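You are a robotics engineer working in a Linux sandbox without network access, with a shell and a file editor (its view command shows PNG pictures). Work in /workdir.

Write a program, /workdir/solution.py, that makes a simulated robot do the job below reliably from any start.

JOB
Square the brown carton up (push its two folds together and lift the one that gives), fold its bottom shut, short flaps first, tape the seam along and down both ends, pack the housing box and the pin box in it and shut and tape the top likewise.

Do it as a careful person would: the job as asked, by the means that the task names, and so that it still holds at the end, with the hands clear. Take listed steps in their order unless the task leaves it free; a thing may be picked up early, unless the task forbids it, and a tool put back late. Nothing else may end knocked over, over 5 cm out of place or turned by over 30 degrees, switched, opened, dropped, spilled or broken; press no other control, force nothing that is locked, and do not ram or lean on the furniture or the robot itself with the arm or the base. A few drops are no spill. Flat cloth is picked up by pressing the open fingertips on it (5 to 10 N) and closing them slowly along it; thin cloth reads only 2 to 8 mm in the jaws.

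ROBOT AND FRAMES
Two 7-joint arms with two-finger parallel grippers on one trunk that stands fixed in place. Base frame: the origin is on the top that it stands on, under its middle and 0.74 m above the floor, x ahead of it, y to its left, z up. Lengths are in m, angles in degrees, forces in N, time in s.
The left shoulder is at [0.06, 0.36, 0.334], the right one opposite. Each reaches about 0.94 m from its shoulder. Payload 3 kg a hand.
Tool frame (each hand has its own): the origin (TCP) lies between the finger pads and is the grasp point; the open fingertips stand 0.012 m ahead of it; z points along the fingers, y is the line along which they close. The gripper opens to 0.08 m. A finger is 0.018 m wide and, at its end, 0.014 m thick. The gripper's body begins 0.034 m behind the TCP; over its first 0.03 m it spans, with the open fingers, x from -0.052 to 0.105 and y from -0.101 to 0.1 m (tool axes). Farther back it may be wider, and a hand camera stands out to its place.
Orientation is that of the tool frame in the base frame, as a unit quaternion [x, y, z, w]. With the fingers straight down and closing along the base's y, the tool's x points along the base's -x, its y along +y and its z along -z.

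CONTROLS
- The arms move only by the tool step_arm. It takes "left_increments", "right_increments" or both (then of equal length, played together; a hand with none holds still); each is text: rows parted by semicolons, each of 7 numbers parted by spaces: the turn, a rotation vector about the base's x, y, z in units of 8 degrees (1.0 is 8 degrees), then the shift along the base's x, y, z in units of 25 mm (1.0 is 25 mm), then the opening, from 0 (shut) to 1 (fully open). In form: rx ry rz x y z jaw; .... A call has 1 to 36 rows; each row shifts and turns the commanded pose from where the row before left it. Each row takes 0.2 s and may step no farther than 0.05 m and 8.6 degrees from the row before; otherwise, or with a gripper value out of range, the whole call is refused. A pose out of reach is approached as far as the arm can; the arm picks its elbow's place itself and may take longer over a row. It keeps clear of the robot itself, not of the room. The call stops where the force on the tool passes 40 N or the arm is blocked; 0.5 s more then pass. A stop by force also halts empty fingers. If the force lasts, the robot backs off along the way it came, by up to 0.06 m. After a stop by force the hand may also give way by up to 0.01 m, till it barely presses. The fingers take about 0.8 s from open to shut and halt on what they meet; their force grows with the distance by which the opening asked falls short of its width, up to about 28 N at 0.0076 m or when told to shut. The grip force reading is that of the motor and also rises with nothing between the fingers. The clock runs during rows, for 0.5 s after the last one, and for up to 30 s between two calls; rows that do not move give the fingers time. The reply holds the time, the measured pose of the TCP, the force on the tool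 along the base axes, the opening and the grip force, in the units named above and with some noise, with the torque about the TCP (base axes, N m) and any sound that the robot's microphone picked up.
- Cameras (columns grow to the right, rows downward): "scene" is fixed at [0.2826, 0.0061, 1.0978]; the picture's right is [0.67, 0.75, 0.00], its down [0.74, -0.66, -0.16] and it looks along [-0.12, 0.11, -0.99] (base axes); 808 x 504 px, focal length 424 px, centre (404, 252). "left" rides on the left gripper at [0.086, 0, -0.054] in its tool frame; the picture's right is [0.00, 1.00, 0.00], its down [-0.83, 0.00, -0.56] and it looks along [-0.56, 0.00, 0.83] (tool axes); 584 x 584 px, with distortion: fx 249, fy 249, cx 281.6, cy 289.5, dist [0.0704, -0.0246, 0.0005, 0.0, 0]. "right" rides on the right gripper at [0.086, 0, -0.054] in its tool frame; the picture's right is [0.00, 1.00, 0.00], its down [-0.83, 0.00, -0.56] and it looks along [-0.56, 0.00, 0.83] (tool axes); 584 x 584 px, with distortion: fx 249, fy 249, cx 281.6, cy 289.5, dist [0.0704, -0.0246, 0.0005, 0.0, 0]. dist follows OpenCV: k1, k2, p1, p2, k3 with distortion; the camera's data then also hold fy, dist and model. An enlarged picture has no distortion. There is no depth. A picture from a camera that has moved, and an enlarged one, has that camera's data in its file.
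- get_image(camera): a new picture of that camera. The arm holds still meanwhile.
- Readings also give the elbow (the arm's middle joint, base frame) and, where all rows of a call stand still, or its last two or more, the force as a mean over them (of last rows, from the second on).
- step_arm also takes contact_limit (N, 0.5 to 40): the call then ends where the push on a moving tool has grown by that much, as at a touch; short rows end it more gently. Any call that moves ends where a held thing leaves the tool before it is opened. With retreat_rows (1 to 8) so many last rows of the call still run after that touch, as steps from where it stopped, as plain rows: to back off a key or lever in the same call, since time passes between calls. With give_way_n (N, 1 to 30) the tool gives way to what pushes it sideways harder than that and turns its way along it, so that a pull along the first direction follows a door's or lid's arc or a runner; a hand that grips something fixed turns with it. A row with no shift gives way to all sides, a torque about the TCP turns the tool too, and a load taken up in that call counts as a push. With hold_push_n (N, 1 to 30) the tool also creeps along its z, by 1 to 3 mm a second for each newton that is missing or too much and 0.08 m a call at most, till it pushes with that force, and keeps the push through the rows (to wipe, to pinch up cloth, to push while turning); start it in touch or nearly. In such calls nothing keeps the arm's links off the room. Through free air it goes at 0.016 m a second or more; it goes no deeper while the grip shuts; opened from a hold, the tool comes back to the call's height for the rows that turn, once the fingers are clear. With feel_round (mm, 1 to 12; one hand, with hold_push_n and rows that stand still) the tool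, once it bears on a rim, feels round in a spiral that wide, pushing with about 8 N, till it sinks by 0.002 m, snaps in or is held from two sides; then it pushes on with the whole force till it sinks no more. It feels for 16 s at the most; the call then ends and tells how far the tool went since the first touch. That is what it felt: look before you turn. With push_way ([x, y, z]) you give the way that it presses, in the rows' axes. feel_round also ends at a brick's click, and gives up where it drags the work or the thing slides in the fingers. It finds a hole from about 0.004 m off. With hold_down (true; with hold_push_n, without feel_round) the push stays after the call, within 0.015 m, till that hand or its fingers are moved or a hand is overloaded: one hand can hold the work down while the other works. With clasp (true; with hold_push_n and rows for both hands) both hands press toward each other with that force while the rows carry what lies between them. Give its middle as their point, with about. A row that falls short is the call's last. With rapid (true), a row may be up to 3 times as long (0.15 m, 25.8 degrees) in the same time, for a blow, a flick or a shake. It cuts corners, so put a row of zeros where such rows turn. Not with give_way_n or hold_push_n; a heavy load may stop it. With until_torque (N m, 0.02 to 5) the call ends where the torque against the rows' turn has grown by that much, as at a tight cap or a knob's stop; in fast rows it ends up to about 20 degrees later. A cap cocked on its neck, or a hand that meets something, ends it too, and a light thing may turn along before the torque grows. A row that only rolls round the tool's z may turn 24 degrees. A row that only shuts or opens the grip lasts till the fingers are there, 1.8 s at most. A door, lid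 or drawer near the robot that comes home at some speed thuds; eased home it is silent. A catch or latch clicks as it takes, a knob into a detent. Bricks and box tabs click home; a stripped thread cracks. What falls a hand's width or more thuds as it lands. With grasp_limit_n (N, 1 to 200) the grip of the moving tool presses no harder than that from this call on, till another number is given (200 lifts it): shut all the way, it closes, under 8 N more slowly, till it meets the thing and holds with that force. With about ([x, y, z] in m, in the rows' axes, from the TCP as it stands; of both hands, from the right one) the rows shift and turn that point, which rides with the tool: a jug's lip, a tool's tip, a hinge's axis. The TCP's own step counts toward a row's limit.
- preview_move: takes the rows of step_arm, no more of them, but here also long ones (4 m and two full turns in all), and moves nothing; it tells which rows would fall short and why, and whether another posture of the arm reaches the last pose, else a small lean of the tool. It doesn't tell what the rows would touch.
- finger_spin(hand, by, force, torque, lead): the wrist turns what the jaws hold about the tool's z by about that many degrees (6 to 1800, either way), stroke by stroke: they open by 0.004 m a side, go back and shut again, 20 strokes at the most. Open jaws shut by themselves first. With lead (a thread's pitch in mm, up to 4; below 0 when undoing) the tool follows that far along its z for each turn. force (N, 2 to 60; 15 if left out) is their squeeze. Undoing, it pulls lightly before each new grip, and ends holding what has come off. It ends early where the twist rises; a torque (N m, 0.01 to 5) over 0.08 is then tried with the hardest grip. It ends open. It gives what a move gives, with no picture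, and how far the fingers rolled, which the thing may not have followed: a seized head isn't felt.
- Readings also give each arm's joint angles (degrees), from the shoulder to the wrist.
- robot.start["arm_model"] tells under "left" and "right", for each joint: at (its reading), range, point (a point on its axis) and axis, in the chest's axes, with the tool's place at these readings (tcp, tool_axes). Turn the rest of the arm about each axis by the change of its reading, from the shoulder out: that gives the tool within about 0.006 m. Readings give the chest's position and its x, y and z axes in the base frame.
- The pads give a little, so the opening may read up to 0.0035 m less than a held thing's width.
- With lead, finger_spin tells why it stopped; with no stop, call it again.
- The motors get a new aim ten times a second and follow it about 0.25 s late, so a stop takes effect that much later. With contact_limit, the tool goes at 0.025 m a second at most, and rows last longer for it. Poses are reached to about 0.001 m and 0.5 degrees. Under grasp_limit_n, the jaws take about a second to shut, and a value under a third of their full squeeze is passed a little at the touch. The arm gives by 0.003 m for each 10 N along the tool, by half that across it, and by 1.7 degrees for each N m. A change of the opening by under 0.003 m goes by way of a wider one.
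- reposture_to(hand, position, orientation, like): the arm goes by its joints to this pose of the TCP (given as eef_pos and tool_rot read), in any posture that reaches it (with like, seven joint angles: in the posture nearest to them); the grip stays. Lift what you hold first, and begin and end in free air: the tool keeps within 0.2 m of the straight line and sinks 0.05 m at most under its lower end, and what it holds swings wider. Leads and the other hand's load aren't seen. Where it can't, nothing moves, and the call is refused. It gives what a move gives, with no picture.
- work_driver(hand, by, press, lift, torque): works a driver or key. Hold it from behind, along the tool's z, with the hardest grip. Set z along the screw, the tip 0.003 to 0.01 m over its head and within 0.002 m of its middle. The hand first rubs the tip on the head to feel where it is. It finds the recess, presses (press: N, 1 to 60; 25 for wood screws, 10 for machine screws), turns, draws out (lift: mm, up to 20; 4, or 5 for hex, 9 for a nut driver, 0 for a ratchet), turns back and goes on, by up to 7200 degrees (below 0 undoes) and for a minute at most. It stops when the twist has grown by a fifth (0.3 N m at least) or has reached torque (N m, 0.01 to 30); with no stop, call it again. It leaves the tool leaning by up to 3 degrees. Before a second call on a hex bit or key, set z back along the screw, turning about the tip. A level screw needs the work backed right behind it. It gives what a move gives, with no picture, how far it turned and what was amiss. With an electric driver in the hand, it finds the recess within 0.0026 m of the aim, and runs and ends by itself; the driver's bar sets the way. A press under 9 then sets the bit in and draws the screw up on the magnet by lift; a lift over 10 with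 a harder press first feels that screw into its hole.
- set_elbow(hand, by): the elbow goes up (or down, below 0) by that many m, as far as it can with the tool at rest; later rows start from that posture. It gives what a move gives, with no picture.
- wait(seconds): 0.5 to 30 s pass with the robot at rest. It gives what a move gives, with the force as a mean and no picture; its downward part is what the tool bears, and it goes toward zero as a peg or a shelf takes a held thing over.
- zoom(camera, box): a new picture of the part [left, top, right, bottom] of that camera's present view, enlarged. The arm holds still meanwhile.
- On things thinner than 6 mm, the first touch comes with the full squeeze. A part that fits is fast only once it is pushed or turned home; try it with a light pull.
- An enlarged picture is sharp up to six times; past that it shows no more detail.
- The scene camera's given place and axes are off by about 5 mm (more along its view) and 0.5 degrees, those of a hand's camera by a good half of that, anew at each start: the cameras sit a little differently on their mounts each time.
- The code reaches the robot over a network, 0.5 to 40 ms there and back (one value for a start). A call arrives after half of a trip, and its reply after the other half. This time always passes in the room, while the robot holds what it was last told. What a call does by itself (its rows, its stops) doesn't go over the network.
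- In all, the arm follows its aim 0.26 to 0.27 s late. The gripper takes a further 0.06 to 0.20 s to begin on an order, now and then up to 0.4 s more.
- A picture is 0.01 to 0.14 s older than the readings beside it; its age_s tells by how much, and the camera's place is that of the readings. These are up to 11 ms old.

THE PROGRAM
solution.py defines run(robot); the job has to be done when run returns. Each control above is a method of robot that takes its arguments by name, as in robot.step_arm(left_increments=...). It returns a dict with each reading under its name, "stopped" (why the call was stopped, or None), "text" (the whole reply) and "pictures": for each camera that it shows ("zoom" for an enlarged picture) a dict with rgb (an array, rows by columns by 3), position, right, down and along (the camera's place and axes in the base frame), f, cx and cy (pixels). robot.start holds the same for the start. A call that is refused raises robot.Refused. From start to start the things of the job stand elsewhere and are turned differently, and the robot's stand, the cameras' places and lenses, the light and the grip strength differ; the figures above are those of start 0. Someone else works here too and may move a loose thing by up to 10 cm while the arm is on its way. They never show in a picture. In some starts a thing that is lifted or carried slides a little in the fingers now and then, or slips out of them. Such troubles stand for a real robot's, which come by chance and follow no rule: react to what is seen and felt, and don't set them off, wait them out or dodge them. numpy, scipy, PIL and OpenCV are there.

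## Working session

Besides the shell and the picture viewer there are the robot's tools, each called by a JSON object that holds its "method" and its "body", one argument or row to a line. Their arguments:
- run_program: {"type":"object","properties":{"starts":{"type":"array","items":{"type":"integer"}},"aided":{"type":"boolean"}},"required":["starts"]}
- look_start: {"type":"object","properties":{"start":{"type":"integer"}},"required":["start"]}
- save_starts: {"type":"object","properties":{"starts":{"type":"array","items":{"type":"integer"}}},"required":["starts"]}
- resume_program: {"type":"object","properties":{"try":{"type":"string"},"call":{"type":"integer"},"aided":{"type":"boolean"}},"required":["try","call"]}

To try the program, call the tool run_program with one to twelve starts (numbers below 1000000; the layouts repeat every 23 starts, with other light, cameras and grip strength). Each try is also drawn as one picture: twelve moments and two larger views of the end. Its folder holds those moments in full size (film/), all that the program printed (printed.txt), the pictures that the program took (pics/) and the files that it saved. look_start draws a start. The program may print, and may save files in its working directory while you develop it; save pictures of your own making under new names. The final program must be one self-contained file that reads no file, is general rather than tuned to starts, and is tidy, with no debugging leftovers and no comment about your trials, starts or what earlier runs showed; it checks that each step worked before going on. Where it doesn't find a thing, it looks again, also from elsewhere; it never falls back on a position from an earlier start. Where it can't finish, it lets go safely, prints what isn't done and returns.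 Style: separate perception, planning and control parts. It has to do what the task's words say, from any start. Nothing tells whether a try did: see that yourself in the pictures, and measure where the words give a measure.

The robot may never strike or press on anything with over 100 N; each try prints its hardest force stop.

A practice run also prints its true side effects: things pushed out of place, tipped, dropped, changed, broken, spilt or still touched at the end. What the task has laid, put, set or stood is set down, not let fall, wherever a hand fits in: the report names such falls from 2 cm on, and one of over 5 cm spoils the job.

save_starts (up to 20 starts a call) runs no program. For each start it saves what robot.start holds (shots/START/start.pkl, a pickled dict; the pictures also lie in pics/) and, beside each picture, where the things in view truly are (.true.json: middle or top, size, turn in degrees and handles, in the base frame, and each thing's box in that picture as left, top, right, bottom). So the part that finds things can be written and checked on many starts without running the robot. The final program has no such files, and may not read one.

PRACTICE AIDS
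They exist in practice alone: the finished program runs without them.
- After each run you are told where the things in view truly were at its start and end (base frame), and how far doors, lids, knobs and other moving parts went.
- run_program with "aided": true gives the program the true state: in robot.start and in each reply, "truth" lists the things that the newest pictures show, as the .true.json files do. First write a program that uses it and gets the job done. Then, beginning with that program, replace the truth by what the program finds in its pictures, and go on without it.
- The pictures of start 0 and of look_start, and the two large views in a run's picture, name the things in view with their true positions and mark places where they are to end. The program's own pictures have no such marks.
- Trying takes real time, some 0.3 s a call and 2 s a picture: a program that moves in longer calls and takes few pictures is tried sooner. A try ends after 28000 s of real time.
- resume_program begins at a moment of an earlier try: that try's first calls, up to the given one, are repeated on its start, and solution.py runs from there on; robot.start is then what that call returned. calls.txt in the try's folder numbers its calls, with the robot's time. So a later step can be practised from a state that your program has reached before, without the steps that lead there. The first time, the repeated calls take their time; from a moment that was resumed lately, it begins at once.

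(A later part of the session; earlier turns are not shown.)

```bash
cd /workdir && cat src/d_plan.py; sed -n 1,120p src/e_ways.py
```

```text
# ======================================================================================
# Planning: room to move
# ======================================================================================

ARM_GAP = 0.022                          # the robot keeps its arms this far apart
FOOT_GAP = 0.016                         # and this far from their feet, though not what they hold
SHOULDER_GAP, BULGE_GAP = 0.012, 0.028   # and a wrist, and the forearm's bulge, this far from the shoulder
FINE = (0.008, 2.5)                      # shift and turn between the poses at which a way is tried


@dataclass
class Block:
    """A box that the arms keep clear of."""
    frame: np.ndarray
    half: np.ndarray

    @classmethod
    def around(cls, frame, points):
        low, high = np.min(points, 0), np.max(points, 0)
        return cls(frame @ pose((low + high) / 2), (high - low) / 2)

    def gaps(self, centres, radii):
        beyond = np.abs((centres - self.frame[:3, 3]) @ self.frame[:3, :3]) - self.half
        return np.linalg.norm(np.maximum(beyond, 0), axis=-1) + np.minimum(beyond.max(-1), 0) - radii


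def sphere_gap(centres, radii, others, other_radii):
    squares = ((centres ** 2).sum(-1)[..., None] + (others ** 2).sum(-1)[..., None, :]
               - 2 * centres @ others.swapaxes(-1, -2))
    return (np.sqrt(np.maximum(squares, 0)) - radii[:, None] - other_radii).min((-1, -2))


@dataclass
class Room:
    """Where the arms are, what they hold and what stands about."""
    joints: dict
    loads: dict = field(default_factory=lambda: {LEFT: NO_LOAD, RIGHT: NO_LOAD})
    blocks: dict = field(default_factory=dict)

    def with_arm(self, arm, joints):
        """The same room with an arm in another posture, or in several at once."""
        return replace(self, joints={**self.joints, arm: joints})

    def blockers(self, camera):
        """Spheres (x, y, z, radius) of all that may stand in a camera's view."""
        spheres = [BASE_SPHERES + (0, 0, 0, FOOT_GAP), POST_SPHERES[POST_SPHERES[:, 2] < 0.9]]
        for arm, joints in self.joints.items():
            own = np.column_stack(arm_spheres(arm, joints, self.loads[arm]))
            spheres.append(np.delete(own, [HAND + 5, HAND + 6], 0) if camera == arm else own)
        return np.vstack(spheres) + (0, 0, 0, 0.006)

    def clearance(self, arm, joints, touch=()):
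        """The least gap in each posture. The hand and its load may touch what `touch` names."""
        centres, radii = arm_spheres(arm, joints, self.loads[arm])

        def part(first, last=None):
            return centres[..., first:last, :], radii[first:last]

        def limbs(name):
            return part(0, HAND if name in touch else None)

        low, low_radii = limbs("table")
        index = np.arange(len(radii))
        foot_margin = FOOT_GAP * (index < LOAD)
        shoulder_margin = np.where(index <= WRIST, BULGE_GAP, SHOULDER_GAP) * (index < LOAD)
        other, other_radii = arm_spheres(-arm, np.atleast_2d(self.joints[-arm]), self.loads[-arm])
        other_radii = np.tile(other_radii + ARM_GAP * (np.arange(len(other_radii)) < LOAD), len(other))
        gaps = [(low[..., 2] - low_radii).min(-1),
                sphere_gap(*part(2), POST_SPHERES[:, :3], POST_SPHERES[:, 3]),
                sphere_gap(centres[..., ELBOW:, :], (radii + foot_margin)[ELBOW:], BASE_SPHERES[:, :3], BASE_SPHERES[:, 3]),
                sphere_gap(centres[..., WRIST - 2:, :], (radii + shoulder_margin)[WRIST - 2:], *part(0, WEB)),
                sphere_gap(*part(HAND), *part(WEB, ELBOW)),
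                sphere_gap(*part(HAND), *part(FORE, WRIST)),
                sphere_gap(centres, radii - ARM_GAP * (index >= LOAD), other.reshape(-1, 3), other_radii)]
        gaps += [block.gaps(*limbs(name)).min(-1) for name, blocks in self.blocks.items() for block in blocks]
        return np.min(gaps, 0)


@dataclass
class Option:
    """One way, followed from one posture. A score of 1 is roomy, below 0 it cannot be done."""
    score: float
    way: list
    path: np.ndarray


def options(room, arm, way, touch=(), starts=None, spacing=12):
    """Rates a way for every posture that it can begin in."""
    if starts is None:
        starts = postures(arm, way[0], spacing)
        starts = starts[room.clearance(arm, starts, touch) > -0.005] if len(starts) else starts
    if not len(starts):
        return []
    paths, errors = follow(arm, starts, subdivide(way, *FINE))
    samples = paths[:, ::-3]
    dexterity = np.linalg.svd(Chain(samples).jacobian(), compute_uv=False)[..., -1].min(1)
    scores = np.min([joint_margin(paths).min(1) / 16, room.clearance(arm, samples, touch).min(1) / 0.03,
                     (dexterity - 0.005) / 0.025, 1.5 - errors / 0.004], 0)
    return sorted((Option(score, way, path) for score, path in zip(scores, paths)), key=lambda o: -o.score)


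def best_score(room, arm, ways, touch):
    return max((option.score for way in ways for option in options(room, arm, way, touch)), default=-1)


def ranked(room, arm, found):
    """Workable options, the roomy ones that begin near the present posture first."""
    def merit(option):
        return min(option.score, 0.9) - 0.0008 * np.abs(option.path[0] - room.joints[arm]).sum()
    return sorted((option for option in found if option.score > 0), key=merit, reverse=True)


def paired(room, ways, touch):
    """The best option of each arm's ways, which both go together till the shorter one ends, or None."""
    legs = min(len(choice[0]) for choice in ways.values())
    common = {arm: len(subdivide(choice[0][:legs], *FINE)) for arm, choice in ways.items()}

    def score(pair):
        left, right = (pair[arm].path[common[arm] - 1::-10] for arm in (LEFT, RIGHT))
        gaps = room.with_arm(RIGHT, right).clearance(LEFT, left, touch)
        return min(0.9, gaps.min() / 0.03, *(option.score for option in pair.values()))

    found = [ranked(room, arm, [option for way in choice for option in
                                options(room.with_arm(-arm, REST), arm, way, touch, spacing=8)])[:8]
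             for arm, choice in ways.items()]
    best = max((dict(zip(ways, pair)) for pair in itertools.product(*found)), key=score, default=None)
    return best if best and score(best) > 0 else None


def route(room, arm, goal, seed=0):
    """Postures that lead to the goal in straight joint moves, with all the room there is, or None.

    A load is kept near the direct way if that can be done, so that it stays over the table.
    """
    near = [(0.022, detour) for detour in (0.1, 0.2, 0.35) if len(room.loads[arm])]
    for margin, detour in near + [(margin, np.inf) for margin in (0.03, 0.018, 0.01, 0.005)]:
        if path := _grow_trees(room, arm, goal, margin, detour, np.random.default_rng(seed)):
            return path
    return None


def _grow_trees(room, arm, goal, margin, detour, random):
    """Grows a random tree from each end till they see each other, and cuts the path's corners."""
    def load_place(joints):
        return arm_spheres(arm, joints, room.loads[arm])[0][:, LOAD:].mean(1)

    ends = np.array([room.joints[arm], goal])
    end_gaps = room.clearance(arm, ends) - 0.003

    def free_part(a, b):
        """The postures on the line from a to b, as far as they are clear, and whether that is all."""
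        line = np.linspace(a, b, int(np.abs(a - b).max() / 2.5) + 2)
        away = np.maximum(np.abs(line[:, None] - ends).max(-1) - 4, 0)
        clear = room.clearance(arm, line) >= np.minimum(margin, (end_gaps + 0.0008 * away).min(1))
        if detour < np.inf:
            places, bounds = load_place(line), load_place(ends)
            clear &= np.all((places > bounds.min(0) - detour) & (places < bounds.max(0) + detour), 1)
        return (line, True) if clear.all() else (line[:max(clear.argmin() - 1, 0)], False)

    def extend(tree, lure):
        branch = tree[np.linalg.norm(np.array([branch[-1] for branch in tree]) - lure, axis=1).argmin()]
        line, whole = free_part(branch[-1], lure)
        if len(line) < 2:
            return None, False
        tree.append(branch + [line[-1]])
        return tree[-1], whole

    if free_part(*ends)[1]:
        return [goal]
    trees = [[[ends[0]]], [[ends[1]]]]
    for i in range(1200):
        own, other = trees[i % 2], trees[1 - i % 2]
        lure = own[random.integers(len(own))][-1] + random.normal(0, random.uniform(5, 35), 7)
        branch, _ = extend(own, np.clip(lure, JOINT_LOW + 5, JOINT_HIGH - 5))
        reply, met = extend(other, branch[-1]) if branch else (None, False)
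        if met:
            path = (branch + reply[-2::-1])[::-1 if i % 2 else 1]
            for _ in range(80):
                first, last = np.sort(random.integers(0, len(path), 2))
                if last > first + 1 and free_part(path[first], path[last])[1]:
                    path = path[:first + 1] + path[last:]
            return path[1:]
    return None
# ======================================================================================
# Planning: the ways of the tool
# ======================================================================================

OFF_CENTRE = 0.026                       # the hand with its camera is centred this far from the tool
HOVER = 0.016                            # from this height on, a held thing is lowered by feel
CREASE_JAWS = 0.07
TAIL = 0.047                             # the tape runs this far down the ends
LAST_SLOPE = 141                         # of the gun on the last wall: its blade just clears that


def hand_down(place, camera_side):
    return pose(place, axes(-Z, camera_side))


def raised(tool, height):
    return moved(tool, Z * height)


def box_ways(frame, size, goal, height, narrow=False):
    """Ways to take a box by its long sides and set it on a goal: look, grip, lift, bring, lower, leave.

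    Where it is `narrow`, it is the hand with its camera that is centred on the goal. Deep down
    there, the box is set on one edge, so that the wrist stays over the flaps.
    """
    ways, grip = [], hand_down((0.04 - size[0] / 2, 0, size[2] - 0.006), X)
    tilts = (8, -8) if narrow and goal[2, 3] < 0.02 else (0,)
    for flip, goal_flip, tilt in itertools.product((0, 180), (0, 180), tilts):
        pick, tilted = frame @ flat_pose(0, 0, flip) @ grip, pose(Z * size[1] / 2 * sin(abs(tilt)), turn(X, tilt))
        put = goal @ tilted @ flat_pose(0, 0, goal_flip) @ (hand_down((-OFF_CENTRE, 0, grip[2, 3]), X) if narrow else grip)
        over = raised(put, height - goal[2, 3])
        ways.append([raised(pick, 0.14), pick, raised(pick, height), over, put, raised(over, 0.03)])
    return ways


def drag_way(press, frames, lift=0.07):
    """The tool comes down on a thing at `press` (in the thing's frame) and takes it through the frames."""
    tools = [frame @ press for frame in frames]
    return [raised(tools[0], lift), *tools, raised(tools[-1], lift)]


def slide_ways(frame, size, goal):
    """Shut fingertips on a box slide it to a goal. The wrist leans forward, away from the post and the arms' feet."""
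    spots = [frame[:2, 3] + frame[:2, 0] * size[0] * part for part in (0, 0.3, -0.3)]
    return [drag_way(press_pose(*spot, size[2], yaw, lean, turn(Z, toward) @ X), [pose(), pose(goal[:3, 3] - frame[:3, 3])])
            for spot, yaw, lean, toward in itertools.product(spots, range(0, 360, 90), (20, 36), (0, 45, -45, 80, -80))]


def align_ways(arm, side, frames):
    """One of two shut hands on the flat carton. They take it through the frames and don't turn themselves."""
    spots = [carry_points(frame, vec(0.04, arm * 0.15 - side * 0.03, 0))[:2] for frame in frames]
    return [drag_way(press_pose(0, 0, 3 * BOARD, yaw), [pose((*spot, 0)) for spot in spots]) for yaw in (90, 270)]


def slid(opening):
    """The tube is slid toward the middle of the table while its far fold rises."""
    return Y * 0.06 * np.clip((opening - 30) / 50, 0, 1)


def stop_pose(opening, squeeze):
    """The hand that backs the near fold, in the frame of a tube whose far fold is on the left.

    It draws back as the wall beside it rises, till its body bears on that wall.
    """
    height = 0.014 + 0.03 * np.clip((opening - 55) / 30, 0, 1)
    back = FINGER_HALF_WIDTH
    if opening > 30:
        back = max(back, 0.052 + (BOARD - (height + 0.03) * cos(opening)) / sin(opening))
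    return hand_down(vec(0.02, -LENGTH / 2 - back + squeeze, height) + slid(opening), -Y)


def lift_pose(opening, squeeze):
    """The shut hand that lifts the far fold, in the same frame. It swings round as the fold rises."""
    lean, swing = 33, 80 * np.clip((opening - 15) / 65, 0, 1)
    to_wrist = X * cos(swing) - Y * sin(swing)
    rotation = axes(-to_wrist * sin(lean) - Z * cos(lean), -to_wrist)
    y, z = tube_section(opening)[2] + (BOARD * sin(opening) - squeeze - 0.002 * cos(opening), 0.002)
    beside = 0.012 * cos(swing) + FINGER_HALF_WIDTH / cos(lean) * sin(swing)
    place = vec(0.046 - 0.014 * cos(swing) + 0.016 * sin(swing), y + beside, max(z, 0.0136))
    return pose(place - rotation[:, 2] * 0.004 + slid(opening), rotation)


def clasp_pose(arm, centre, roll, lean, lean_to=0, gap=0.0):
    """Shut fingertips on an end wall, opposite `centre` (a pose).

    The wrist leans off the wall's normal, forward (`lean_to` 0) or upward (90). At roll 0
    the camera is on top, and a positive roll brings the carton's front end up.
    """
    toward = vec(cos(lean_to), 0, sin(lean_to))
    rotation = turn(np.cross(toward, Y), lean) @ axes(Y, Z) @ turn(Z, -roll)
    normal = rotation[1]
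    corner = (FINGER_HALF_WIDTH * abs(normal[0]) + FINGER_THICKNESS * abs(normal[1])) / normal[2]
    place = -Y * (LENGTH / 2 + BOARD + gap) - rotation[:, 2] * (FINGER_TIP + corner)
    return centre @ mirrored(pose(place, rotation), -arm)


def on_flap(radius, bend):
    """A point of a flap's outer face, in its hinge's frame."""
    return turn(X, -bend) @ vec(0, -BOARD, radius)


def edge_ways(carton, flap, bends):
    """The shut fingertips ride on the flap's free edge and lead it round its hinge.

    The hand fits between the upright long flaps only lengthwise and beside their middle.
    """
    hinge = carton.frame @ carton.hinge(flap)
    if flap in SHORT_FLAPS:
        hands = [hand_down(-camera * OFF_CENTRE - Y * 0.005, camera) for camera in (X, -X)]
    else:
        hands = [hand_down(X * along - Y * 0.003, -Y) for along in (0, 0.04, -0.04)]
    lag = Y * 0.004 / 90 * (flap in LONG_FLAPS)
    return [[hinge @ moved(hand, on_flap(FLAP, bend) + Z * FINGER_TIP - lag * bend) for bend in bends] for hand in hands]


def crease_ways(carton, flap):
    """One open finger takes a sprung short flap down inside, while the other passes outside."""
    hinge = carton.frame @ carton.hinge(flap)
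    points = [on_flap(0.062, bend) - Y * (CREASE_JAWS / 2 + FINGER_THICKNESS) for bend in range(40, 91, 10)]
    points += [on_flap(0.048, bend) - Y * CREASE_JAWS / 2 for bend in (102, 114, 126, 138)]
```

```bash
cd /workdir && cat src/b_shapes.py; cat src/g_bench.py; ls dev; tail -60 runs/119_start199/calls.txt | cut -c1-200
```

```text
# ======================================================================================
# The things' shapes: each is a list of convex solids, given by their corners
# ======================================================================================

GUN, CARTON = "tape gun", "carton"

LENGTH, WIDTH, BOARD, FLAP = 0.24, 0.17, 0.004, 0.086      # the carton, between its hinges
SHORT_HINGE, LONG_HINGE = 0.047, 0.0505                     # from the walls' middle
OPEN_END, SHUT_END = LONG_HINGE + FLAP, LONG_HINGE + BOARD
UPRIGHT_MIDDLE = SHUT_END - 0.002                           # the shut bottom gives a little
SHORT_FLAPS, LONG_FLAPS = ("+y", "-y"), ("+x", "-x")
SPRUNG, CREASED = 46, 95                                    # where a flap rests once folded level, and once pinched
FOLDED = 35                                                 # a flap bent less than this has not been down

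BOX_SIZE = {"housing box": vec(0.125, 0.054, 0.03), "pin box": vec(0.085, 0.056, 0.04)}
BOX_COLOUR = {"housing box": "blue", "pin box": "green"}

LEAFLET_WIDTH, LEAFLET_HEIGHT, LEAFLET_LEAN = 0.42, 0.3, 28

# The gun's frame: x toward its nose, z up as it lies, the origin at half its thickness.
GUN_HALF_THICKNESS = 0.029
ROLLER, ROLLER_RADIUS = vec(0.1415, -0.049, 0), 0.012
ROLL, ROLL_RADIUS = vec(0.0375, 0.011, 0), 0.0535
HANDLE = cuboid((-0.152, -0.026, -0.015), (-0.018, -0.004, 0.015))
GUN_SPHERES = np.array([[x, -0.015, 0, 0.02] for x in (-0.135, -0.1, -0.07)]
                       + [[*ROLL + 0.028 * vec(cos(a), sin(a), 0), 0.031] for a in range(0, 360, 60)]
                       + [[0.1, -0.03, 0, 0.03], [*ROLLER, 0.025]])


def tube_section(opening):
    """Hinges (y, z) of the carton on its long wall: near fold, foot, far fold, shoulder."""
    rise = WIDTH * vec(cos(opening), sin(opening))
    near, foot = vec(-LENGTH / 2, BOARD), vec(LENGTH / 2, BOARD)
    return np.array([near, foot, foot + rise, near + rise])


def tube_shape(opening, side):
    """The carton on its long wall, with the fold that gives on the given side."""
    hinges, slant = tube_section(opening), vec(sin(opening), -cos(opening)) / 4
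    outward = BOARD * np.array([(0, -1), slant, (0, 1), -slant])
    corners = np.vstack([hinges + outward, np.roll(hinges, -1, 0) + outward])
    return [np.array([[x, side * y, z] for x in (-OPEN_END, OPEN_END) for y, z in corners])]


@dataclass
class Carton:
    """The carton on end. Its seam runs along its y, and `bends` are those of the upper flaps."""
    x: float
    y: float
    yaw: float
    middle: float                        # height of the walls' middle
    shear: float = 0.0
    bends: dict = field(default_factory=lambda: dict.fromkeys(SHORT_FLAPS + LONG_FLAPS, 0.0))

    @property
    def frame(self):
        return flat_pose(self.x, self.y, self.yaw)

    @property
    def top(self):
        return self.middle + SHUT_END

    @property
    def shut(self):
        return replace(self, bends=dict.fromkeys(self.bends, 90.0))

    def hinge(self, flap):
        """A flap's hinge in the carton's frame: x runs along it, y points into the carton."""
        sign, across = (1 if flap[0] == "+" else -1), turn(Z, self.shear) @ X
        if flap in SHORT_FLAPS:
            return pose(sign * Y * LENGTH / 2 + Z * (self.middle + SHORT_HINGE), axes(Z, -sign * across))
        return pose(sign * across * WIDTH / 2 + Z * (self.middle + LONG_HINGE), axes(Z, sign * Y))

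    def boards(self):
        """The four walls, then the four upper flaps: each as a frame and its corners in that frame."""
        walls, flaps = [], []
        for flap, bend in self.bends.items():
            hinge = self.frame @ self.hinge(flap)
            half = (WIDTH if flap in SHORT_FLAPS else LENGTH) / 2
            walls.append((hinge, cuboid((-half, -BOARD, -hinge[2, 3]), (half, 0, 0))))
            flaps.append((hinge @ pose(rotation=turn(X, -bend)), cuboid((0.002 - half, -BOARD, 0), (half - 0.002, 0, FLAP))))
        return walls + flaps

    def shape(self):
        solids = [carry_points(*board) for board in self.boards()]
        return [np.vstack(solids[:4])] + solids[4:]


def box_shape(size):
    return [cuboid(size * (-0.5, -0.5, 0), size * (0.5, 0.5, 1))]


def gun_shape():
    rim = [ROLL + ROLL_RADIUS * vec(cos(a), sin(a), 0) + Z * z for a in range(0, 360, 15) for z in (-0.024, 0.024)]
    return [HANDLE, np.array(rim)]
# ======================================================================================
# The job: keeping track of the things
# ======================================================================================

GUN_EXTENT = cuboid((-0.154, -0.063, 0), (0.154, 0.063, 2 * GUN_HALF_THICKNESS))
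FLAT_EXTENT = cuboid((-OPEN_END, -(LENGTH + WIDTH) / 2, 0), (OPEN_END, (LENGTH + WIDTH) / 2, 3 * BOARD))
OUTLOOKS = ((0, 0), (0, 0.11), (0.1, 0.11), (-0.1, 0.11))      # aside and higher: where to look for the carton from


class Bench:
    """Knows where the things are, and looks for them."""

    def __init__(self, rig):
        self.rig, self.room = rig, rig.room
        self.frames = {}                 # of the boxes, the gun and the flat carton
        self.sizes = dict(BOX_SIZE)      # as each box lies
        self.side = None                 # of the fold that gives; the tape gun lies there too
        self.tube, self.opening = None, 0.0
        self.carton = None

    def put(self, name, frame):
        extent = {GUN: GUN_EXTENT, CARTON: FLAT_EXTENT}[name] if name not in self.sizes else box_shape(self.sizes[name])[0]
        self.frames[name] = frame
        self.room.blocks[name] = [Block.around(frame, extent)]

    def put_tube(self, frame, opening):
        self.tube, self.opening = frame, opening
        self.room.blocks[CARTON] = [Block.around(frame, tube_shape(opening, self.side)[0])]

    def put_carton(self, carton):
        self.carton = carton
        self.room.blocks[CARTON] = [Block.around(*board) for board in carton.boards()]

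    def view_from(self, arm, tools):
        self.rig.begin(arm, [[tool] for tool in tools])
        return self.rig.view(arm)

    def view_over(self, arm, place, height, every=45):
        sides = [turn(Z, yaw) @ X for yaw in range(0, 360, every)]
        return self.view_from(arm, [hand_down(vec(*place[:2], height) + 0.02 * side, side) for side in sides])

    def overviews(self, arm):
        """A view ahead, and one over the arm's own side of the table."""
        return [self.view_from(arm, [hand_down((0.32, arm * 0.13, 0.52), -X)]),
                self.view_from(arm, [hand_down((0.27, arm * 0.36, 0.48), X)])]

    # ---- what lies on the table

    def pick_out(self, name, views, floor=0.0):
        """Notes where a thing is if one of the views shows it well, and tells whether one does."""
        def best(find, *details):
            return max((find(view, *details) for view in views), key=lambda m: m.agreement * m.visible)

        if name in self.sizes:
            lies = [best(find_box, BOX_COLOUR[name], BOX_SIZE[name][order], floor) for order in ([0, 1, 2], [0, 2, 1], [1, 2, 0])]
            match = max(lies, key=lambda m: m.agreement * min(m.visible, 0.6) + 0.08 * (m.size[2] == self.sizes[name][2]))
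        else:
            match = best(find_gun if name == GUN else find_flat_carton)
        if not match.good(0.6):
            return False
        if name in self.sizes:
            self.sizes[name] = match.size
        self.put(name, raised(flat_pose(*match.values), floor))
        return True

    def search(self, name):
        """Looks for a thing from place after place. A hand that holds something down stays there."""
        free = [arm for arm in ARM_NAME if self.rig.force(arm)[2] < 5]
        self.rig.rest(*free)
        if self.pick_out(name, [self.rig.view()]):
            return
        for arm in free:
            for place in ((0.2, 0), (0.25, arm * 0.3), (0.2, arm * 0.6), (0, arm * 0.6), (0.45, arm * 0.3), (0.4, arm * 0.6)):
                with suppress(Blocked):
                    if self.pick_out(name, [self.view_over(arm, place, 0.47)]):
                        return
            self.rig.rest(arm)
        raise Trouble(f"the {name} is nowhere to be seen")

    def survey(self):
        views = [view for arm in ARM_NAME for view in self.overviews(arm)]
        if leaflet := find_leaflet(views[::2]):
            frame, first, last = leaflet
            self.room.blocks["leaflet"] = [Block.around(frame, cuboid((-0.008, first, 0), (0.05, last, LEAFLET_HEIGHT)))]
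        for name in (*BOX_SIZE, GUN, CARTON):
            if not self.pick_out(name, views):
                self.search(name)
        self.side = LEFT if sum(giving_side(view, self.frames[CARTON]) for view in views) > 0 else RIGHT

    def true_camera(self, arm):
        """Looks at a box with the hand turned one way and the opposite way. The box lies half way between."""
        name = min(BOX_SIZE, key=lambda name: np.linalg.norm(self.frames[name][:2, 3] - (0.25, 0)))
        self.rig.rest(-arm)
        for _ in range(3):
            box, seen = self.frames[name][:3, 3], []
            places = [box + part * (vec(0.3, 0, 0) - box) for part in (0.3, 0.6)]
            ways = [[hand_down(place + Z * 0.3, turn(Z, yaw + by) @ (place - box)) for by in (-90, 0, 90)][::order]
                    for place in places for yaw in (0, 180) for order in (1, -1)]
            for part in np.array_split(self.rig.begin(arm, ways), [1]):
                self.rig.go({arm: part}, swing=8, rest=3)
                view = self.rig.view(arm)
                if not self.pick_out(name, [view]):
                    self.search(name)
                    break
                seen.append(self.frames[name][:3, 3])
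            if len(seen) == 2 and np.linalg.norm(seen[1] - seen[0]) < 0.035:
                self.rig.corrections[arm] = camera_correction(view, seen[1], np.mean(seen, 0))
                return
        raise Trouble(f"the {name} is not seen twice in one place")

    def look_at(self, arm, name):
        if not self.pick_out(name, [self.view_over(arm, self.frames[name][:2, 3] + (0.03, 0), 0.36)]):
            self.search(name)
        return self.frames[name]

    def find_boxes(self, arm, place):
        self.rig.rest(-arm)
        view = self.view_over(arm, place, 0.45)
        for name in BOX_SIZE:
            if not self.pick_out(name, [view]):
                self.search(name)

    def approach(self, arm, name, ways_for, touch):
        """Brings a hand over a thing, looks at it from there, and returns the way for where it is.

        There is no way (None) if it is not where it was thought to be.
        """
        self.rig.begin(arm, ways_for(self.frames[name]), touch)
        view = self.rig.view(arm)
        for neighbour in set(BOX_SIZE) - {name}:
            if self.frames[neighbour][2, 3] < BOARD / 2:
                self.pick_out(neighbour, [view])
        if not self.pick_out(name, [view], self.frames[name][2, 3]):
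            hidden = steps_between(self.frames[name], self.look_at(arm, name), 0.01, 10) == 1
            return self.rig.begin(arm, ways_for(self.frames[name]), touch) if hidden else None
        here = self.rig.tool(arm)
        return self.rig.onward(arm, [way for way in ways_for(self.frames[name]) if steps_between(here, way[0], 0.025, 12) == 1], touch)

    # ---- the carton

    def find_tube(self):
        """Looks at the carton on its long wall, and tells how far it is open."""
        arm, middle = -self.side, carry_points(self.tube, tube_shape(self.opening, self.side)[0].mean(0))
        for aside, higher in OUTLOOKS:
            tools = [hand_down((x, middle[1] + aside + y, 0.39 + higher), X) for x in (0.37, 0.39) for y in (0, arm * 0.04)]
            match = fit_tube(self.view_from(arm, tools), self.tube, self.side, self.opening)
            if match.good():
                self.put_tube(flat_pose(*match.values[:3]), match.values[3])
                return self.opening
        raise Trouble("the carton is not to be seen")

    def find_carton(self, doubts=(), arm=None):
        """Looks at the standing carton from above, and returns the view. Long flaps in doubt are not viewed edge on."""
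        arm, every = arm or -self.side, 180 if set(doubts) & set(LONG_FLAPS) else 45
        self.rig.rest(-arm)
        for aside, higher in OUTLOOKS:
            view = self.view_over(arm, (self.carton.x, self.carton.y + aside), self.carton.middle + OPEN_END + 0.17 + higher, every)
            carton, match = fit_carton(view, self.carton, doubts)
            if match.good():
                self.put_carton(carton)
                return view
        raise Trouble("the carton is not to be seen")

    def top(self, name):
        return self.frames[name][2, 3] + self.sizes[name][2]

    def in_carton(self, name):
        return carry_points(np.linalg.inv(self.carton.frame), self.frames[name][:3, 3])

    def find_packed(self, name, floor):
        """Looks for a box in the carton, and tells whether it is there."""
        match = find_box(self.find_carton(), BOX_COLOUR[name], self.sizes[name], floor)
        frame = raised(flat_pose(*match.values), floor)
        place = carry_points(np.linalg.inv(self.carton.frame), frame[:3, 3])
        inside = match.good(0.3, 0.4) and np.all(np.abs(place[:2]) < (WIDTH / 2 - 0.01, LENGTH / 2 - 0.01))
        if inside:
            self.put(name, frame)
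        return inside

    def taped(self):
        """Whether tape lies along the whole seam and down both ends."""
        if not seam_taped(self.find_carton(), self.carton):
            return False
        for end in (self.side, -self.side):
            self.rig.rest(end)
            tools = [self.carton.frame @ hand_down((x, end * 0.15, self.carton.top + 0.08), turn(Z, yaw) @ Y * end)
                     for x in (0, 0.04) for yaw in (0, 25, -25)]
            if not end_taped(self.view_from(-end, tools), self.carton, end):
                return False
        return True
__pycache__
boxfit.py
build.py
cal.py
cartonfit.py
cl.py
col.py
d2.sh
drive.py
dry.py
e1.py
ed.py
ends.py
faults.py
faultwrap.py
film.py
fv.py
gunfit.py
gunroutes.py
gunshow.py
kin.py
layouts.json
lg.py
lib.py
main.py
margins.py
ov.py
p1.py
p2.py
p3.py
p4.py
p5.py
packed.py
pk.py
probes.pkl
reach.py
s1.py
s10.py
s11.py
s12.py
s2.py
s3.py
s4.py
s5.py
s6.py
s7.py
s8.py
s9.py
sc.py
sheet.py
solution_ctx20b.py
sq.py
t.py
t1.py
t2.py
t3.py
t4.py
t5.py
t6.py
t62.py
t7.py
tail.py
tg.py
tp.py
tr.py
ts.py
tubefit.py
wrapper.py
556 1169.6 s reposture_to
557 1171.6 s reposture_to
558 1173.6 s reposture_to
559 1175.6 s reposture_to
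560 1177.6 s reposture_to
561 1180.1 s step_arm
562 1180.8 s reposture_to
563 1181.6 s reposture_to
564 1182.3 s reposture_to
565 1184.0 s reposture_to
566 1185.6 s reposture_to
567 1185.6 s get_image
568 1187.5 s reposture_to
569 1189.3 s reposture_to
570 1190.1 s reposture_to
571 1192.0 s reposture_to
572 1194.3 s reposture_to
573 1196.4 s reposture_to
574 1198.6 s reposture_to
575 1201.3 s step_arm
576 1202.0 s reposture_to
577 1202.8 s reposture_to
578 1203.5 s reposture_to
579 1205.2 s reposture_to
580 1206.8 s reposture_to
581 1206.8 s get_image
582 1208.9 s reposture_to
583 1210.5 s reposture_to
584 1211.3 s reposture_to
585 1213.7 s reposture_to
586 1216.0 s reposture_to
587 1218.4 s reposture_to
588 1220.7 s reposture_to
589 1223.6 s step_arm
590 1224.3 s reposture_to
591 1225.1 s reposture_to
592 1225.8 s reposture_to
593 1227.5 s reposture_to
594 1229.1 s reposture_to
595 1229.1 s get_image
596 1231.3 s reposture_to
597 1233.0 s reposture_to
598 1241.7 s step_arm
599 1242.5 s reposture_to
600 1243.2 s reposture_to
601 1244.9 s reposture_to
602 1246.7 s reposture_to
603 1246.7 s get_image
604 1248.7 s reposture_to
605 1250.3 s reposture_to
606 1251.1 s reposture_to
607 1253.5 s reposture_to
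608 1255.7 s reposture_to
609 1258.0 s reposture_to
610 1260.4 s reposture_to
611 1263.3 s step_arm
612 1264.0 s reposture_to
613 1264.8 s reposture_to
614 1265.5 s reposture_to
615 1266.2 s reposture_to
```

```bash
cd /workdir && sed -n 260,616p src/h_job.py
```

```text
            step = np.clip((8 - force) / 2500, -0.002, 0.002) * (start >= 30) - ease
            rig.play(ways((start, squeeze), (end, squeeze + step)), stride=0.005, rest=3)
            squeeze, force = squeeze + step, side * rig.force(side)[1]
            if end == 30 and force > 25:
                raise Trouble("the fold does not give")
        self.bench.put_tube(moved(tube, side * slid(90)), 90)
        rig.bear(side, rig.tool(side)[:3, 2], 20, rest=14, hold_down=True)      # till the hand's body lies on the upper wall
        if rig.tool(side)[2, 3] < WIDTH - 0.02:
            raise Trouble("the fold slipped off the fingertips")
        rig.go({-side: [moved(rig.tool(-side), -side * Y * 0.01), moved(rig.tool(-side), -side * Y * 0.035 + Z * 0.02)]}, stride=0.005)
        rig.rest(-side)
        arc = ways(*((opening, 0) for opening in np.linspace(93, OVERBEND, 7)))[side]
        rig.bear(side, -Z, 20, arc[:3], rest=1, stride=0.005)
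        rig.bear(side, -Z, 12, arc[2:], rest=45, stride=0.005)
        rig.play({side: [arc[-1], *(raised(tool, 0.008) for tool in arc[::-1]), raised(arc[0], 0.05)]}, stride=0.004)

    # ---- turning it over

    def clasp(self, stations):
        """Takes the carton between the fingertips through stations (centre, roll, lean, lean_to)."""
        rig = self.rig

        def off(arm, station):
            return raised(clasp_pose(arm, *station, gap=0.016), 0.012)

        ways = {arm: [clasp_pose(arm, *station) for station in stations] for arm in ARM_NAME}
        self.keep_boxes_aside()
        rig.set_jaws(dict.fromkeys(ARM_NAME, 0))
        rig.begin_both({arm: [[off(arm, stations[0]), *way, off(arm, stations[-1])]] for arm, way in ways.items()}, (CARTON,))
        closing = {arm: [clasp_pose(arm, *stations[0], gap=gap) for gap in (0.008, 0.002)] for arm in ARM_NAME}
        if all(rig.go(closing, stride=0.004, contact_limit=15) for _ in range(2)):      # a swinging elbow can feign one touch
            raise Trouble("a hand met something beside the carton")
        rig.go({arm: [] for arm in ARM_NAME}, rest=10, clasp=True, hold_push_n=10)
        span = [left[1, 3] - right[1, 3] for left, right in ((rig.tool(LEFT), rig.tool(RIGHT)), (ways[LEFT][0], ways[RIGHT][0]))]
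        if abs(span[0] - span[1]) > 0.012:
            raise Trouble("the hands found no carton between them")
        rig.play(ways, stride=0.01, clasp=True, hold_push_n=10)
        rig.go({arm: [moved(rig.tool(arm), arm * Y * 0.008), moved(rig.tool(arm), arm * Y * 0.018 + Z * 0.012)]
                for arm in ARM_NAME}, stride=0.004)

    def stand_up(self):
        if not self.carton:
            start, air, end = raised(self.bench.tube, WIDTH / 2 + BOARD), pose((0.235, 0, 0.19)), pose((WORK_X, 0, OPEN_END))
            roll = 97 * self.side
            try:
                self.clasp([(start, 0, 26, 8), (raised(start, 0.03), 0, 26, 8)]
                           + [(air, part, 26, 8) for part in np.linspace(0, roll, 11)]
                           + [(raised(end, 0.02), roll, 26, 8), (end, roll, 26, 8)])
            except Trouble:
                self.let_go()
                self.bench.find_tube()
                raise
            self.bench.put_carton(Carton(WORK_X, 0, 0, OPEN_END))
        self.bench.find_carton()

    def shift_carton(self, goal, slack=1):
        """Slides the standing carton to a place, with light fingertips on its long flaps. These give, so the hand turns too far."""
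        rig, arm = self.rig, -self.side
        for tries in range(6):
            carton, near = self.carton, slack + tries / 3
            if steps_between(carton.frame, goal, 0.004 * near, 1.5 * near) == 1:
                return
            above = 0.045 * cos(carton.bends["+x"]) / sin(carton.bends["+x"])
            presses = [press_pose(0, 0, carton.top + above, yaw) for yaw in (0, 180)]
            frames = [carton.frame, goal @ flat_pose(0, 0, np.clip(2 * (yaw_of(goal) - carton.yaw), -5 - tries, 5 + tries)), goal]
            way = rig.begin(arm, [drag_way(press, frames) for press in presses], (CARTON,))
            rig.set_jaws({arm: JAW_SPAN})
            self.drag(arm, way, force=5, reach=0.02 + above)
            self.bench.put_carton(replace(carton, x=goal[0, 3], y=goal[1, 3], yaw=yaw_of(goal)))
            self.bench.find_carton()
        raise Trouble("the carton does not come to its place")

    def turn_upright(self):
        below = 0.019
        if self.carton.middle > UPRIGHT_MIDDLE:
            self.bench.find_carton()
            self.shift_carton(flat_pose(WORK_X, 0, 0))
            start, air = raised(self.carton.frame, self.carton.middle - below), pose((0.235, 0, 0.18))
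            end = pose((WORK_X, 0, SHUT_END + 0.0015 + below))
            self.clasp([(start, 176, 27, 9), (raised(start, 0.025), 176, 27, 9)]
                       + [(air, roll, 27, 9) for roll in np.linspace(176, -18, 21)]
                       + [(raised(end, 0.03), -18, 27, 20), (end, -18, 27, 20)])
            self.bench.put_carton(Carton(WORK_X, 0, 0, UPRIGHT_MIDDLE))
        self.bench.find_carton()

    # ---- the flaps

    def fold_short_flaps(self):
        """Each is folded by the arm from the other side, which has more room there."""
        for arm in (-self.side, self.side):
            flap = "+y" if arm == RIGHT else "-y"
            if self.carton.bends[flap] < 80:
                self.bench.find_carton([flap], arm)
                if self.carton.bends[flap] < FOLDED:
                    self.fold_flap(arm, flap)
                self.crease_flap(arm, flap)

    def fold_long_flaps(self):
        self.fold_short_flaps()
        self.bench.find_carton(LONG_FLAPS)
        for flap in LONG_FLAPS:
            if self.carton.bends[flap] < FOLDED:
                self.fold_flap(-self.side, flap)

    def fold_flap(self, arm, flap):
        """Leads a flap down to level by its edge. It springs half way back."""
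        rig, bends = self.rig, np.linspace(self.carton.bends[flap], 90, 19)
        ways = [[raised(way[0], 0.03), *way] for way in edge_ways(self.carton, flap, bends)]
        _, first, *arc = rig.begin(arm, ways, (CARTON,))
        rig.set_jaws({arm: 0})
        rig.go({arm: [raised(first, 0.006)]}, stride=0.01)
        if not rig.feel(arm, -Z * 0.013, force=2, stride=0.001):
            raise Trouble("the fingertips missed a flap's edge")
        presses = np.interp(bends, (10, 30, 50), (0.003, 0.0018, 0.0008))      # a steep flap follows only by friction
        pressed, *arc = [raised(tool, rig.tool(arm)[2, 3] - first[2, 3] - press) for tool, press in zip([first, *arc], presses)]
        rig.go({arm: [pressed]}, stride=0.002)
        if rig.play({arm: [pressed, *arc]}, stride=0.004, rest=3, contact_limit=25):
            if flap in LONG_FLAPS:
                self.bench.put_carton(replace(self.carton, bends={**self.carton.bends, **dict.fromkeys(SHORT_FLAPS, 75)}))
            raise Trouble("a flap is in the way of another")
        rig.go({arm: [*arc[:6:-2], raised(arc[7], 0.05)]}, stride=0.008)
        self.bench.put_carton(replace(self.carton, bends={**self.carton.bends, flap: SPRUNG}))
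        self.bench.find_carton([flap], arm)
        if self.carton.bends[flap] < FOLDED:
            raise Trouble("a flap did not follow the fingertips")

    def crease_flap(self, arm, flap):
        """Pinches a short flap against its wall, so that it stays down by itself."""
        rig = self.rig
        way = rig.begin(arm, [[raised(way[0], 0.04), *way] for way in crease_ways(self.carton, flap)], (CARTON,))
        rig.set_jaws({arm: CREASE_JAWS})
        if rig.go({arm: way}, stride=0.005, contact_limit=20) and rig.tool(arm)[2, 3] > way[-3][2, 3]:
            raise Trouble("a finger met the carton's rim")
        spring = rig.force(arm)[2]
        for jaws, rest in ((0.05, 3), (0.03, 3), (PINCH, 4), (PINCH, 8), (0.03, 2), (0.05, 2), (CREASE_JAWS, 2)):
            with suppress(Slipped):      # the flap glides along the finger that bends it
                rig.set_jaws({arm: jaws}, rest)
            spring = max(spring, rig.force(arm)[2])
        rig.go({arm: [way[-3], way[-5], raised(way[-5], 0.1)]}, stride=0.008)
        if spring < 1.3:
            raise Trouble("a short flap escaped the pinch")
        self.bench.put_carton(replace(self.carton, bends={**self.carton.bends, flap: CREASED}))

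    # ---- the tape

    def tape(self):
        if self.gun_home is not None:
            self.take_gun()
            self.return_gun()
        self.bench.find_carton(LONG_FLAPS)
        least = min(self.carton.bends[flap] for flap in LONG_FLAPS)
        if least > 80 and self.bench.taped():
            return
        if least < FOLDED:
            self.fold_long_flaps()
        plan = self.bring_to_tape()
        self.hold_shut(plan.holder)
        self.take_gun()
        self.run_tape(plan)
        self.return_gun()
        if not self.bench.taped():
            raise Trouble("the tape does not lie along the seam and down both ends")

    def bring_to_tape(self):
        """Slides the carton to where the arms have most room to tape it, and returns the plan for that."""
        def rating(place):
            plans = [plan_taping(self.room, self.side, replace(place, yaw=place.yaw + by), gun_grip()) for by in (-1.2, 1.2)]
            return min(plan.score if plan else -1 for plan in plans)

        self.rig.rest(self.side)
        goal = max((replace(self.carton, x=x, y=y * self.side, yaw=yaw, shear=0) for x, y, yaw in TAPING_PLACES), key=rating)
        for slack in (1, 0.4):
            self.shift_carton(goal.frame, slack)
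            plan = plan_taping(self.room, self.side, self.carton, gun_grip())
            if plan and plan.score > 0:
                return plan
        raise Trouble("the arms have no room to tape")

    def hold_shut(self, option):
        """The free hand shuts the long flaps and keeps them so. Its fingers close as the flaps' edges near each other."""
        rig, arm = self.rig, -self.side
        _, above, *way = option.way
        rig.travel(arm, option.path[0])
        rig.set_jaws({arm: JAW_SPAN})
        rig.go({arm: [above]}, stride=0.01)
        for tool, (aside, _) in zip(way, hold_spots()):
            rig.jaws[arm] = min(2 * aside / abs(tool[:3, 1] @ self.carton.frame[:3, 0]), JAW_SPAN)
            with suppress(Slipped):
                rig.go({arm: [raised(tool, 0.002)]}, stride=0.003, rest=0, contact_limit=30)
        rig.bear(arm, -Z, HOLD, rest=16, hold_down=True)
        if not -0.008 < rig.tool(arm)[2, 3] - way[-1][2, 3] < 0.003:
            raise Trouble("the long flaps do not shut")

    def back_up(self, way):
        """The free hand presses on the shut carton, so that the gun cannot take that along."""
        rig, arm = self.rig, -self.side
        rig.set_jaws({arm: 0.05})
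        rig.go({arm: [raised(way[-1], 0.015)]}, stride=0.01)
        if not rig.feel(arm, -Z * 0.025):
            raise Trouble("the fingertips did not find the carton")
        rig.bear(arm, -Z, HOLD, rest=12, hold_down=True)

    def release(self, way):
        self.rig.go({-self.side: [raised(way[-1], 0.012), way[0]]}, stride=0.008, exact=False)
        self.rig.rest(-self.side)

    def run_tape(self, plan):
        """Rolls the gun up one end, along the seam and down the other end, and tips it to cut."""
        rig, arm = self.rig, self.side
        legs, along = tape_legs(self.carton, gun_grip()), self.carton.frame[:3, 1]
        push = np.interp(rig.grip(arm), (20, 34), (6, 8.5))      # in a weak grip, a full push twists the gun

        def roll(leg, direction, settle=12, **manner):
            rig.bear(arm, direction, push, rest=settle)
            rig.bear(arm, direction, push, legs[leg], **{"rest": 1, "stride": 0.003, "swing": 2, **manner})

        @contextmanager
        def unrolling(rips):
            before = len(rig.sounds)
            yield
            if len(rig.sounds) < before + rips or "snap" in rig.sounds[before:]:
                raise Trouble("the tape does not come off the roll as it should")

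        rig.travel(arm, plan.gun.path[0])
        rig.go({arm: legs["near"]}, stride=0.005)
        with unrolling(2):
            self.meet_wall(-along)
            roll("up", -along)
        with unrolling(1):
            rig.play({arm: legs["over"]}, stride=0.003)
            roll("lock", -Z)
        self.bench.put_carton(self.carton.shut)
        self.release(plan.holder.way)
        with unrolling(6):
            roll("along", -Z, stride=0.004)
        rig.travel(-arm, plan.backstop.path[0])
        self.back_up(plan.backstop.way)
        roll("end", -Z)
        rig.play({arm: legs["round"]}, stride=0.003)
        legs = self.tack()
        roll("down", along, settle=2, stride=0.002)
        roll("cut", along, rest=6, swing=1.5)
        if self.tape_runs():
            raise Trouble("the tape was not cut")
        rig.play({arm: legs["away"]}, stride=0.005)
        with suppress(Blocked):
            self.release(plan.backstop.way)

    def tack(self):
        """Presses the roller on the last wall till the tape takes, and returns the legs that lead on from there.

        A weak grip lets the gun twist before that. The hand makes up for it as far as its arm has room.
        """
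        rig, arm, along = self.rig, self.side, self.carton.frame[:3, 1]
        spare = next((twist for twist in range(15, 4, -1)
                      if rig.onward(arm, [tape_legs(self.carton, gun_grip(twist + 1))["down"]], (CARTON,))), 4)
        runs = [tape_legs(self.carton, gun_grip(twist), LAST_SLOPE - max(twist - spare, 0)) for twist in range(19)]
        heard, taken = len(rig.sounds), 0
        self.meet_wall(along)
        for before, legs in zip(runs, runs[1:]):
            rig.play({arm: [before["down"][0], legs["down"][0]]}, rest=2)
            taken += "rip" in rig.sounds[heard:]
            if taken > 3 or -rig.force(arm) @ along > 5.5:
                break
        return legs

    def meet_wall(self, direction):
        if not self.rig.feel(self.side, direction * 0.025):
            raise Trouble("the roller found no wall")

    def tape_runs(self):
        """Whether tape joins the gun to the carton: it rips as it comes off the roll, and snaps as it parts."""
        return self.rig.sounds[-1:] == ["rip"]

    def break_off(self):
        """Draws the gun away till its tape parts, while the free hand holds the carton, and puts it back."""
        rig, arm, carton = self.rig, self.side, self.carton
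        roller = carry_points(np.linalg.inv(carton.frame) @ rig.tool(arm) @ np.linalg.inv(gun_grip()), ROLLER)
        outward = np.sign(roller[1]) * Y
        if np.all(np.abs(roller) < (WIDTH / 2, LENGTH / 2 + 0.05, carton.top + 0.04)):
            rig.shift(arm, outward * 0.012 + Z * 0.012, stride=0.004, exact=False)
        if self.tape_runs():
            with suppress(Trouble):
                if rig.tool(-arm)[2, 3] > carton.top + 0.04:
                    self.back_up(rig.begin(-arm, backstop_ways(carton) + hold_ways(carton), (CARTON,)))
                rig.bear(-arm, -Z, HOLD, hold_down=True)
            pulls = [[moved(rig.tool(arm), TEAR * pull / np.linalg.norm(pull))] for pull in (Z + X, Z, Z + outward, Z + X + outward)]
            rig.go({arm: rig.onward(arm, pulls, (CARTON,)) or pulls[0]}, stride=0.005, exact=False)
        if rig.tool(-arm)[2, 3] < carton.top + 0.06:
            rig.shift(-arm, Z * 0.07, stride=0.006, exact=False)
        rig.rest(-arm)
        self.return_gun(hanging=True)

    def holds_gun(self):
        return self.gun_home is not None and GUN not in self.room.blocks and 0.012 < self.rig.opening(self.side) < 0.045

    def free_gun(self):
        """Looks at the gun, and slides it a little if it lies too near the arm's foot to be gripped."""
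        def score(frame):
            return best_score(self.room, arm, [gun_way(frame)], touch)

        rig, arm, touch = self.rig, self.side, (GUN, "table")
        for _ in range(3):
            frame = self.bench.look_at(arm, GUN)
            if score(frame) > self.gun_room:
                return frame
            self.gun_room, outward = 0.12, np.r_[frame[:2, 3] - (SHOULDER[0], -arm * SHOULDER[1]), 0]
            spots = {by: moved(frame, outward / np.linalg.norm(outward) * by) for by in (0.015, 0.022, 0.029, 0.04, 0.06, 0.09)}
            spot = next((spot for by, spot in spots.items() if score(spot) > (0.6 if by < 0.025 else 0.3)), None)
            if spot is None:
                continue
            presses = [press_pose(*ROLL[:2], 2 * GUN_HALF_THICKNESS, yaw, lean, X) for yaw in (0, 90, 180) for lean in (15, 35)]
            way = rig.begin(arm, [drag_way(press, [frame, spot], 0.03) for press in presses], touch)
            rig.set_jaws({arm: 0})
            self.drag(arm, way, force=8)
            self.bench.put(GUN, spot)
        raise Trouble("the tape gun is out of reach")

    def take_gun(self):
        if self.holds_gun():
            return
        rig, arm, frame = self.rig, self.side, self.free_gun()
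        above, pick = rig.begin(arm, [gun_way(frame)], (GUN, "table"))
        rig.jaws[arm] = 0.06
        rig.go({arm: [above]}, rest=4)
        if rig.go({arm: [raised(pick, 0.005)]}, stride=0.005, contact_limit=6):
            raise Trouble("a finger met something beside the tape gun's handle")
        if not rig.feel(arm, -Z * 0.013, force=3, stride=0.001):
            raise Trouble("the hand did not come down on the tape gun's handle")
        rig.set_jaws({arm: 0}, rest=8)
        if not 0.017 < rig.opening(arm) < 0.025:
            raise Trouble("the fingers missed the tape gun's handle")
        if self.gun_home is None:
            self.gun_home = frame
        self.room.blocks.pop(GUN)
        self.room.loads[arm] = gun_load(gun_grip())
        rig.go({arm: [above]}, stride=0.01, exact=False)

    def return_gun(self, hanging=False):
        """Lays the gun in its place. If it may be `hanging` from the fingers, its nose is trailed out on the table."""
        rig, arm = self.rig, self.side
        above, home = gun_way(self.gun_home)
        leads = [[moved(above, self.gun_home[:3, 0] * ahead + Z * 0.22)] for ahead in (0.08, 0.04)] if hanging else [[]]
        way = rig.begin(arm, [[*lead, above, home] for lead in leads], ("table",))
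        self.set_down(arm, way[1:-1], home, 0.03 * hanging)
        if hanging:
            rig.go({arm: [home]}, stride=0.002, contact_limit=8)
        rig.set_jaws({arm: 0.06}, rest=6)
        self.room.loads[arm] = NO_LOAD
        self.bench.put(GUN, self.gun_home)
        self.gun_home = None
        rig.shift(arm, Z * 0.05)
        rig.rest(arm)


def run(robot):
    Job(robot).do()
```

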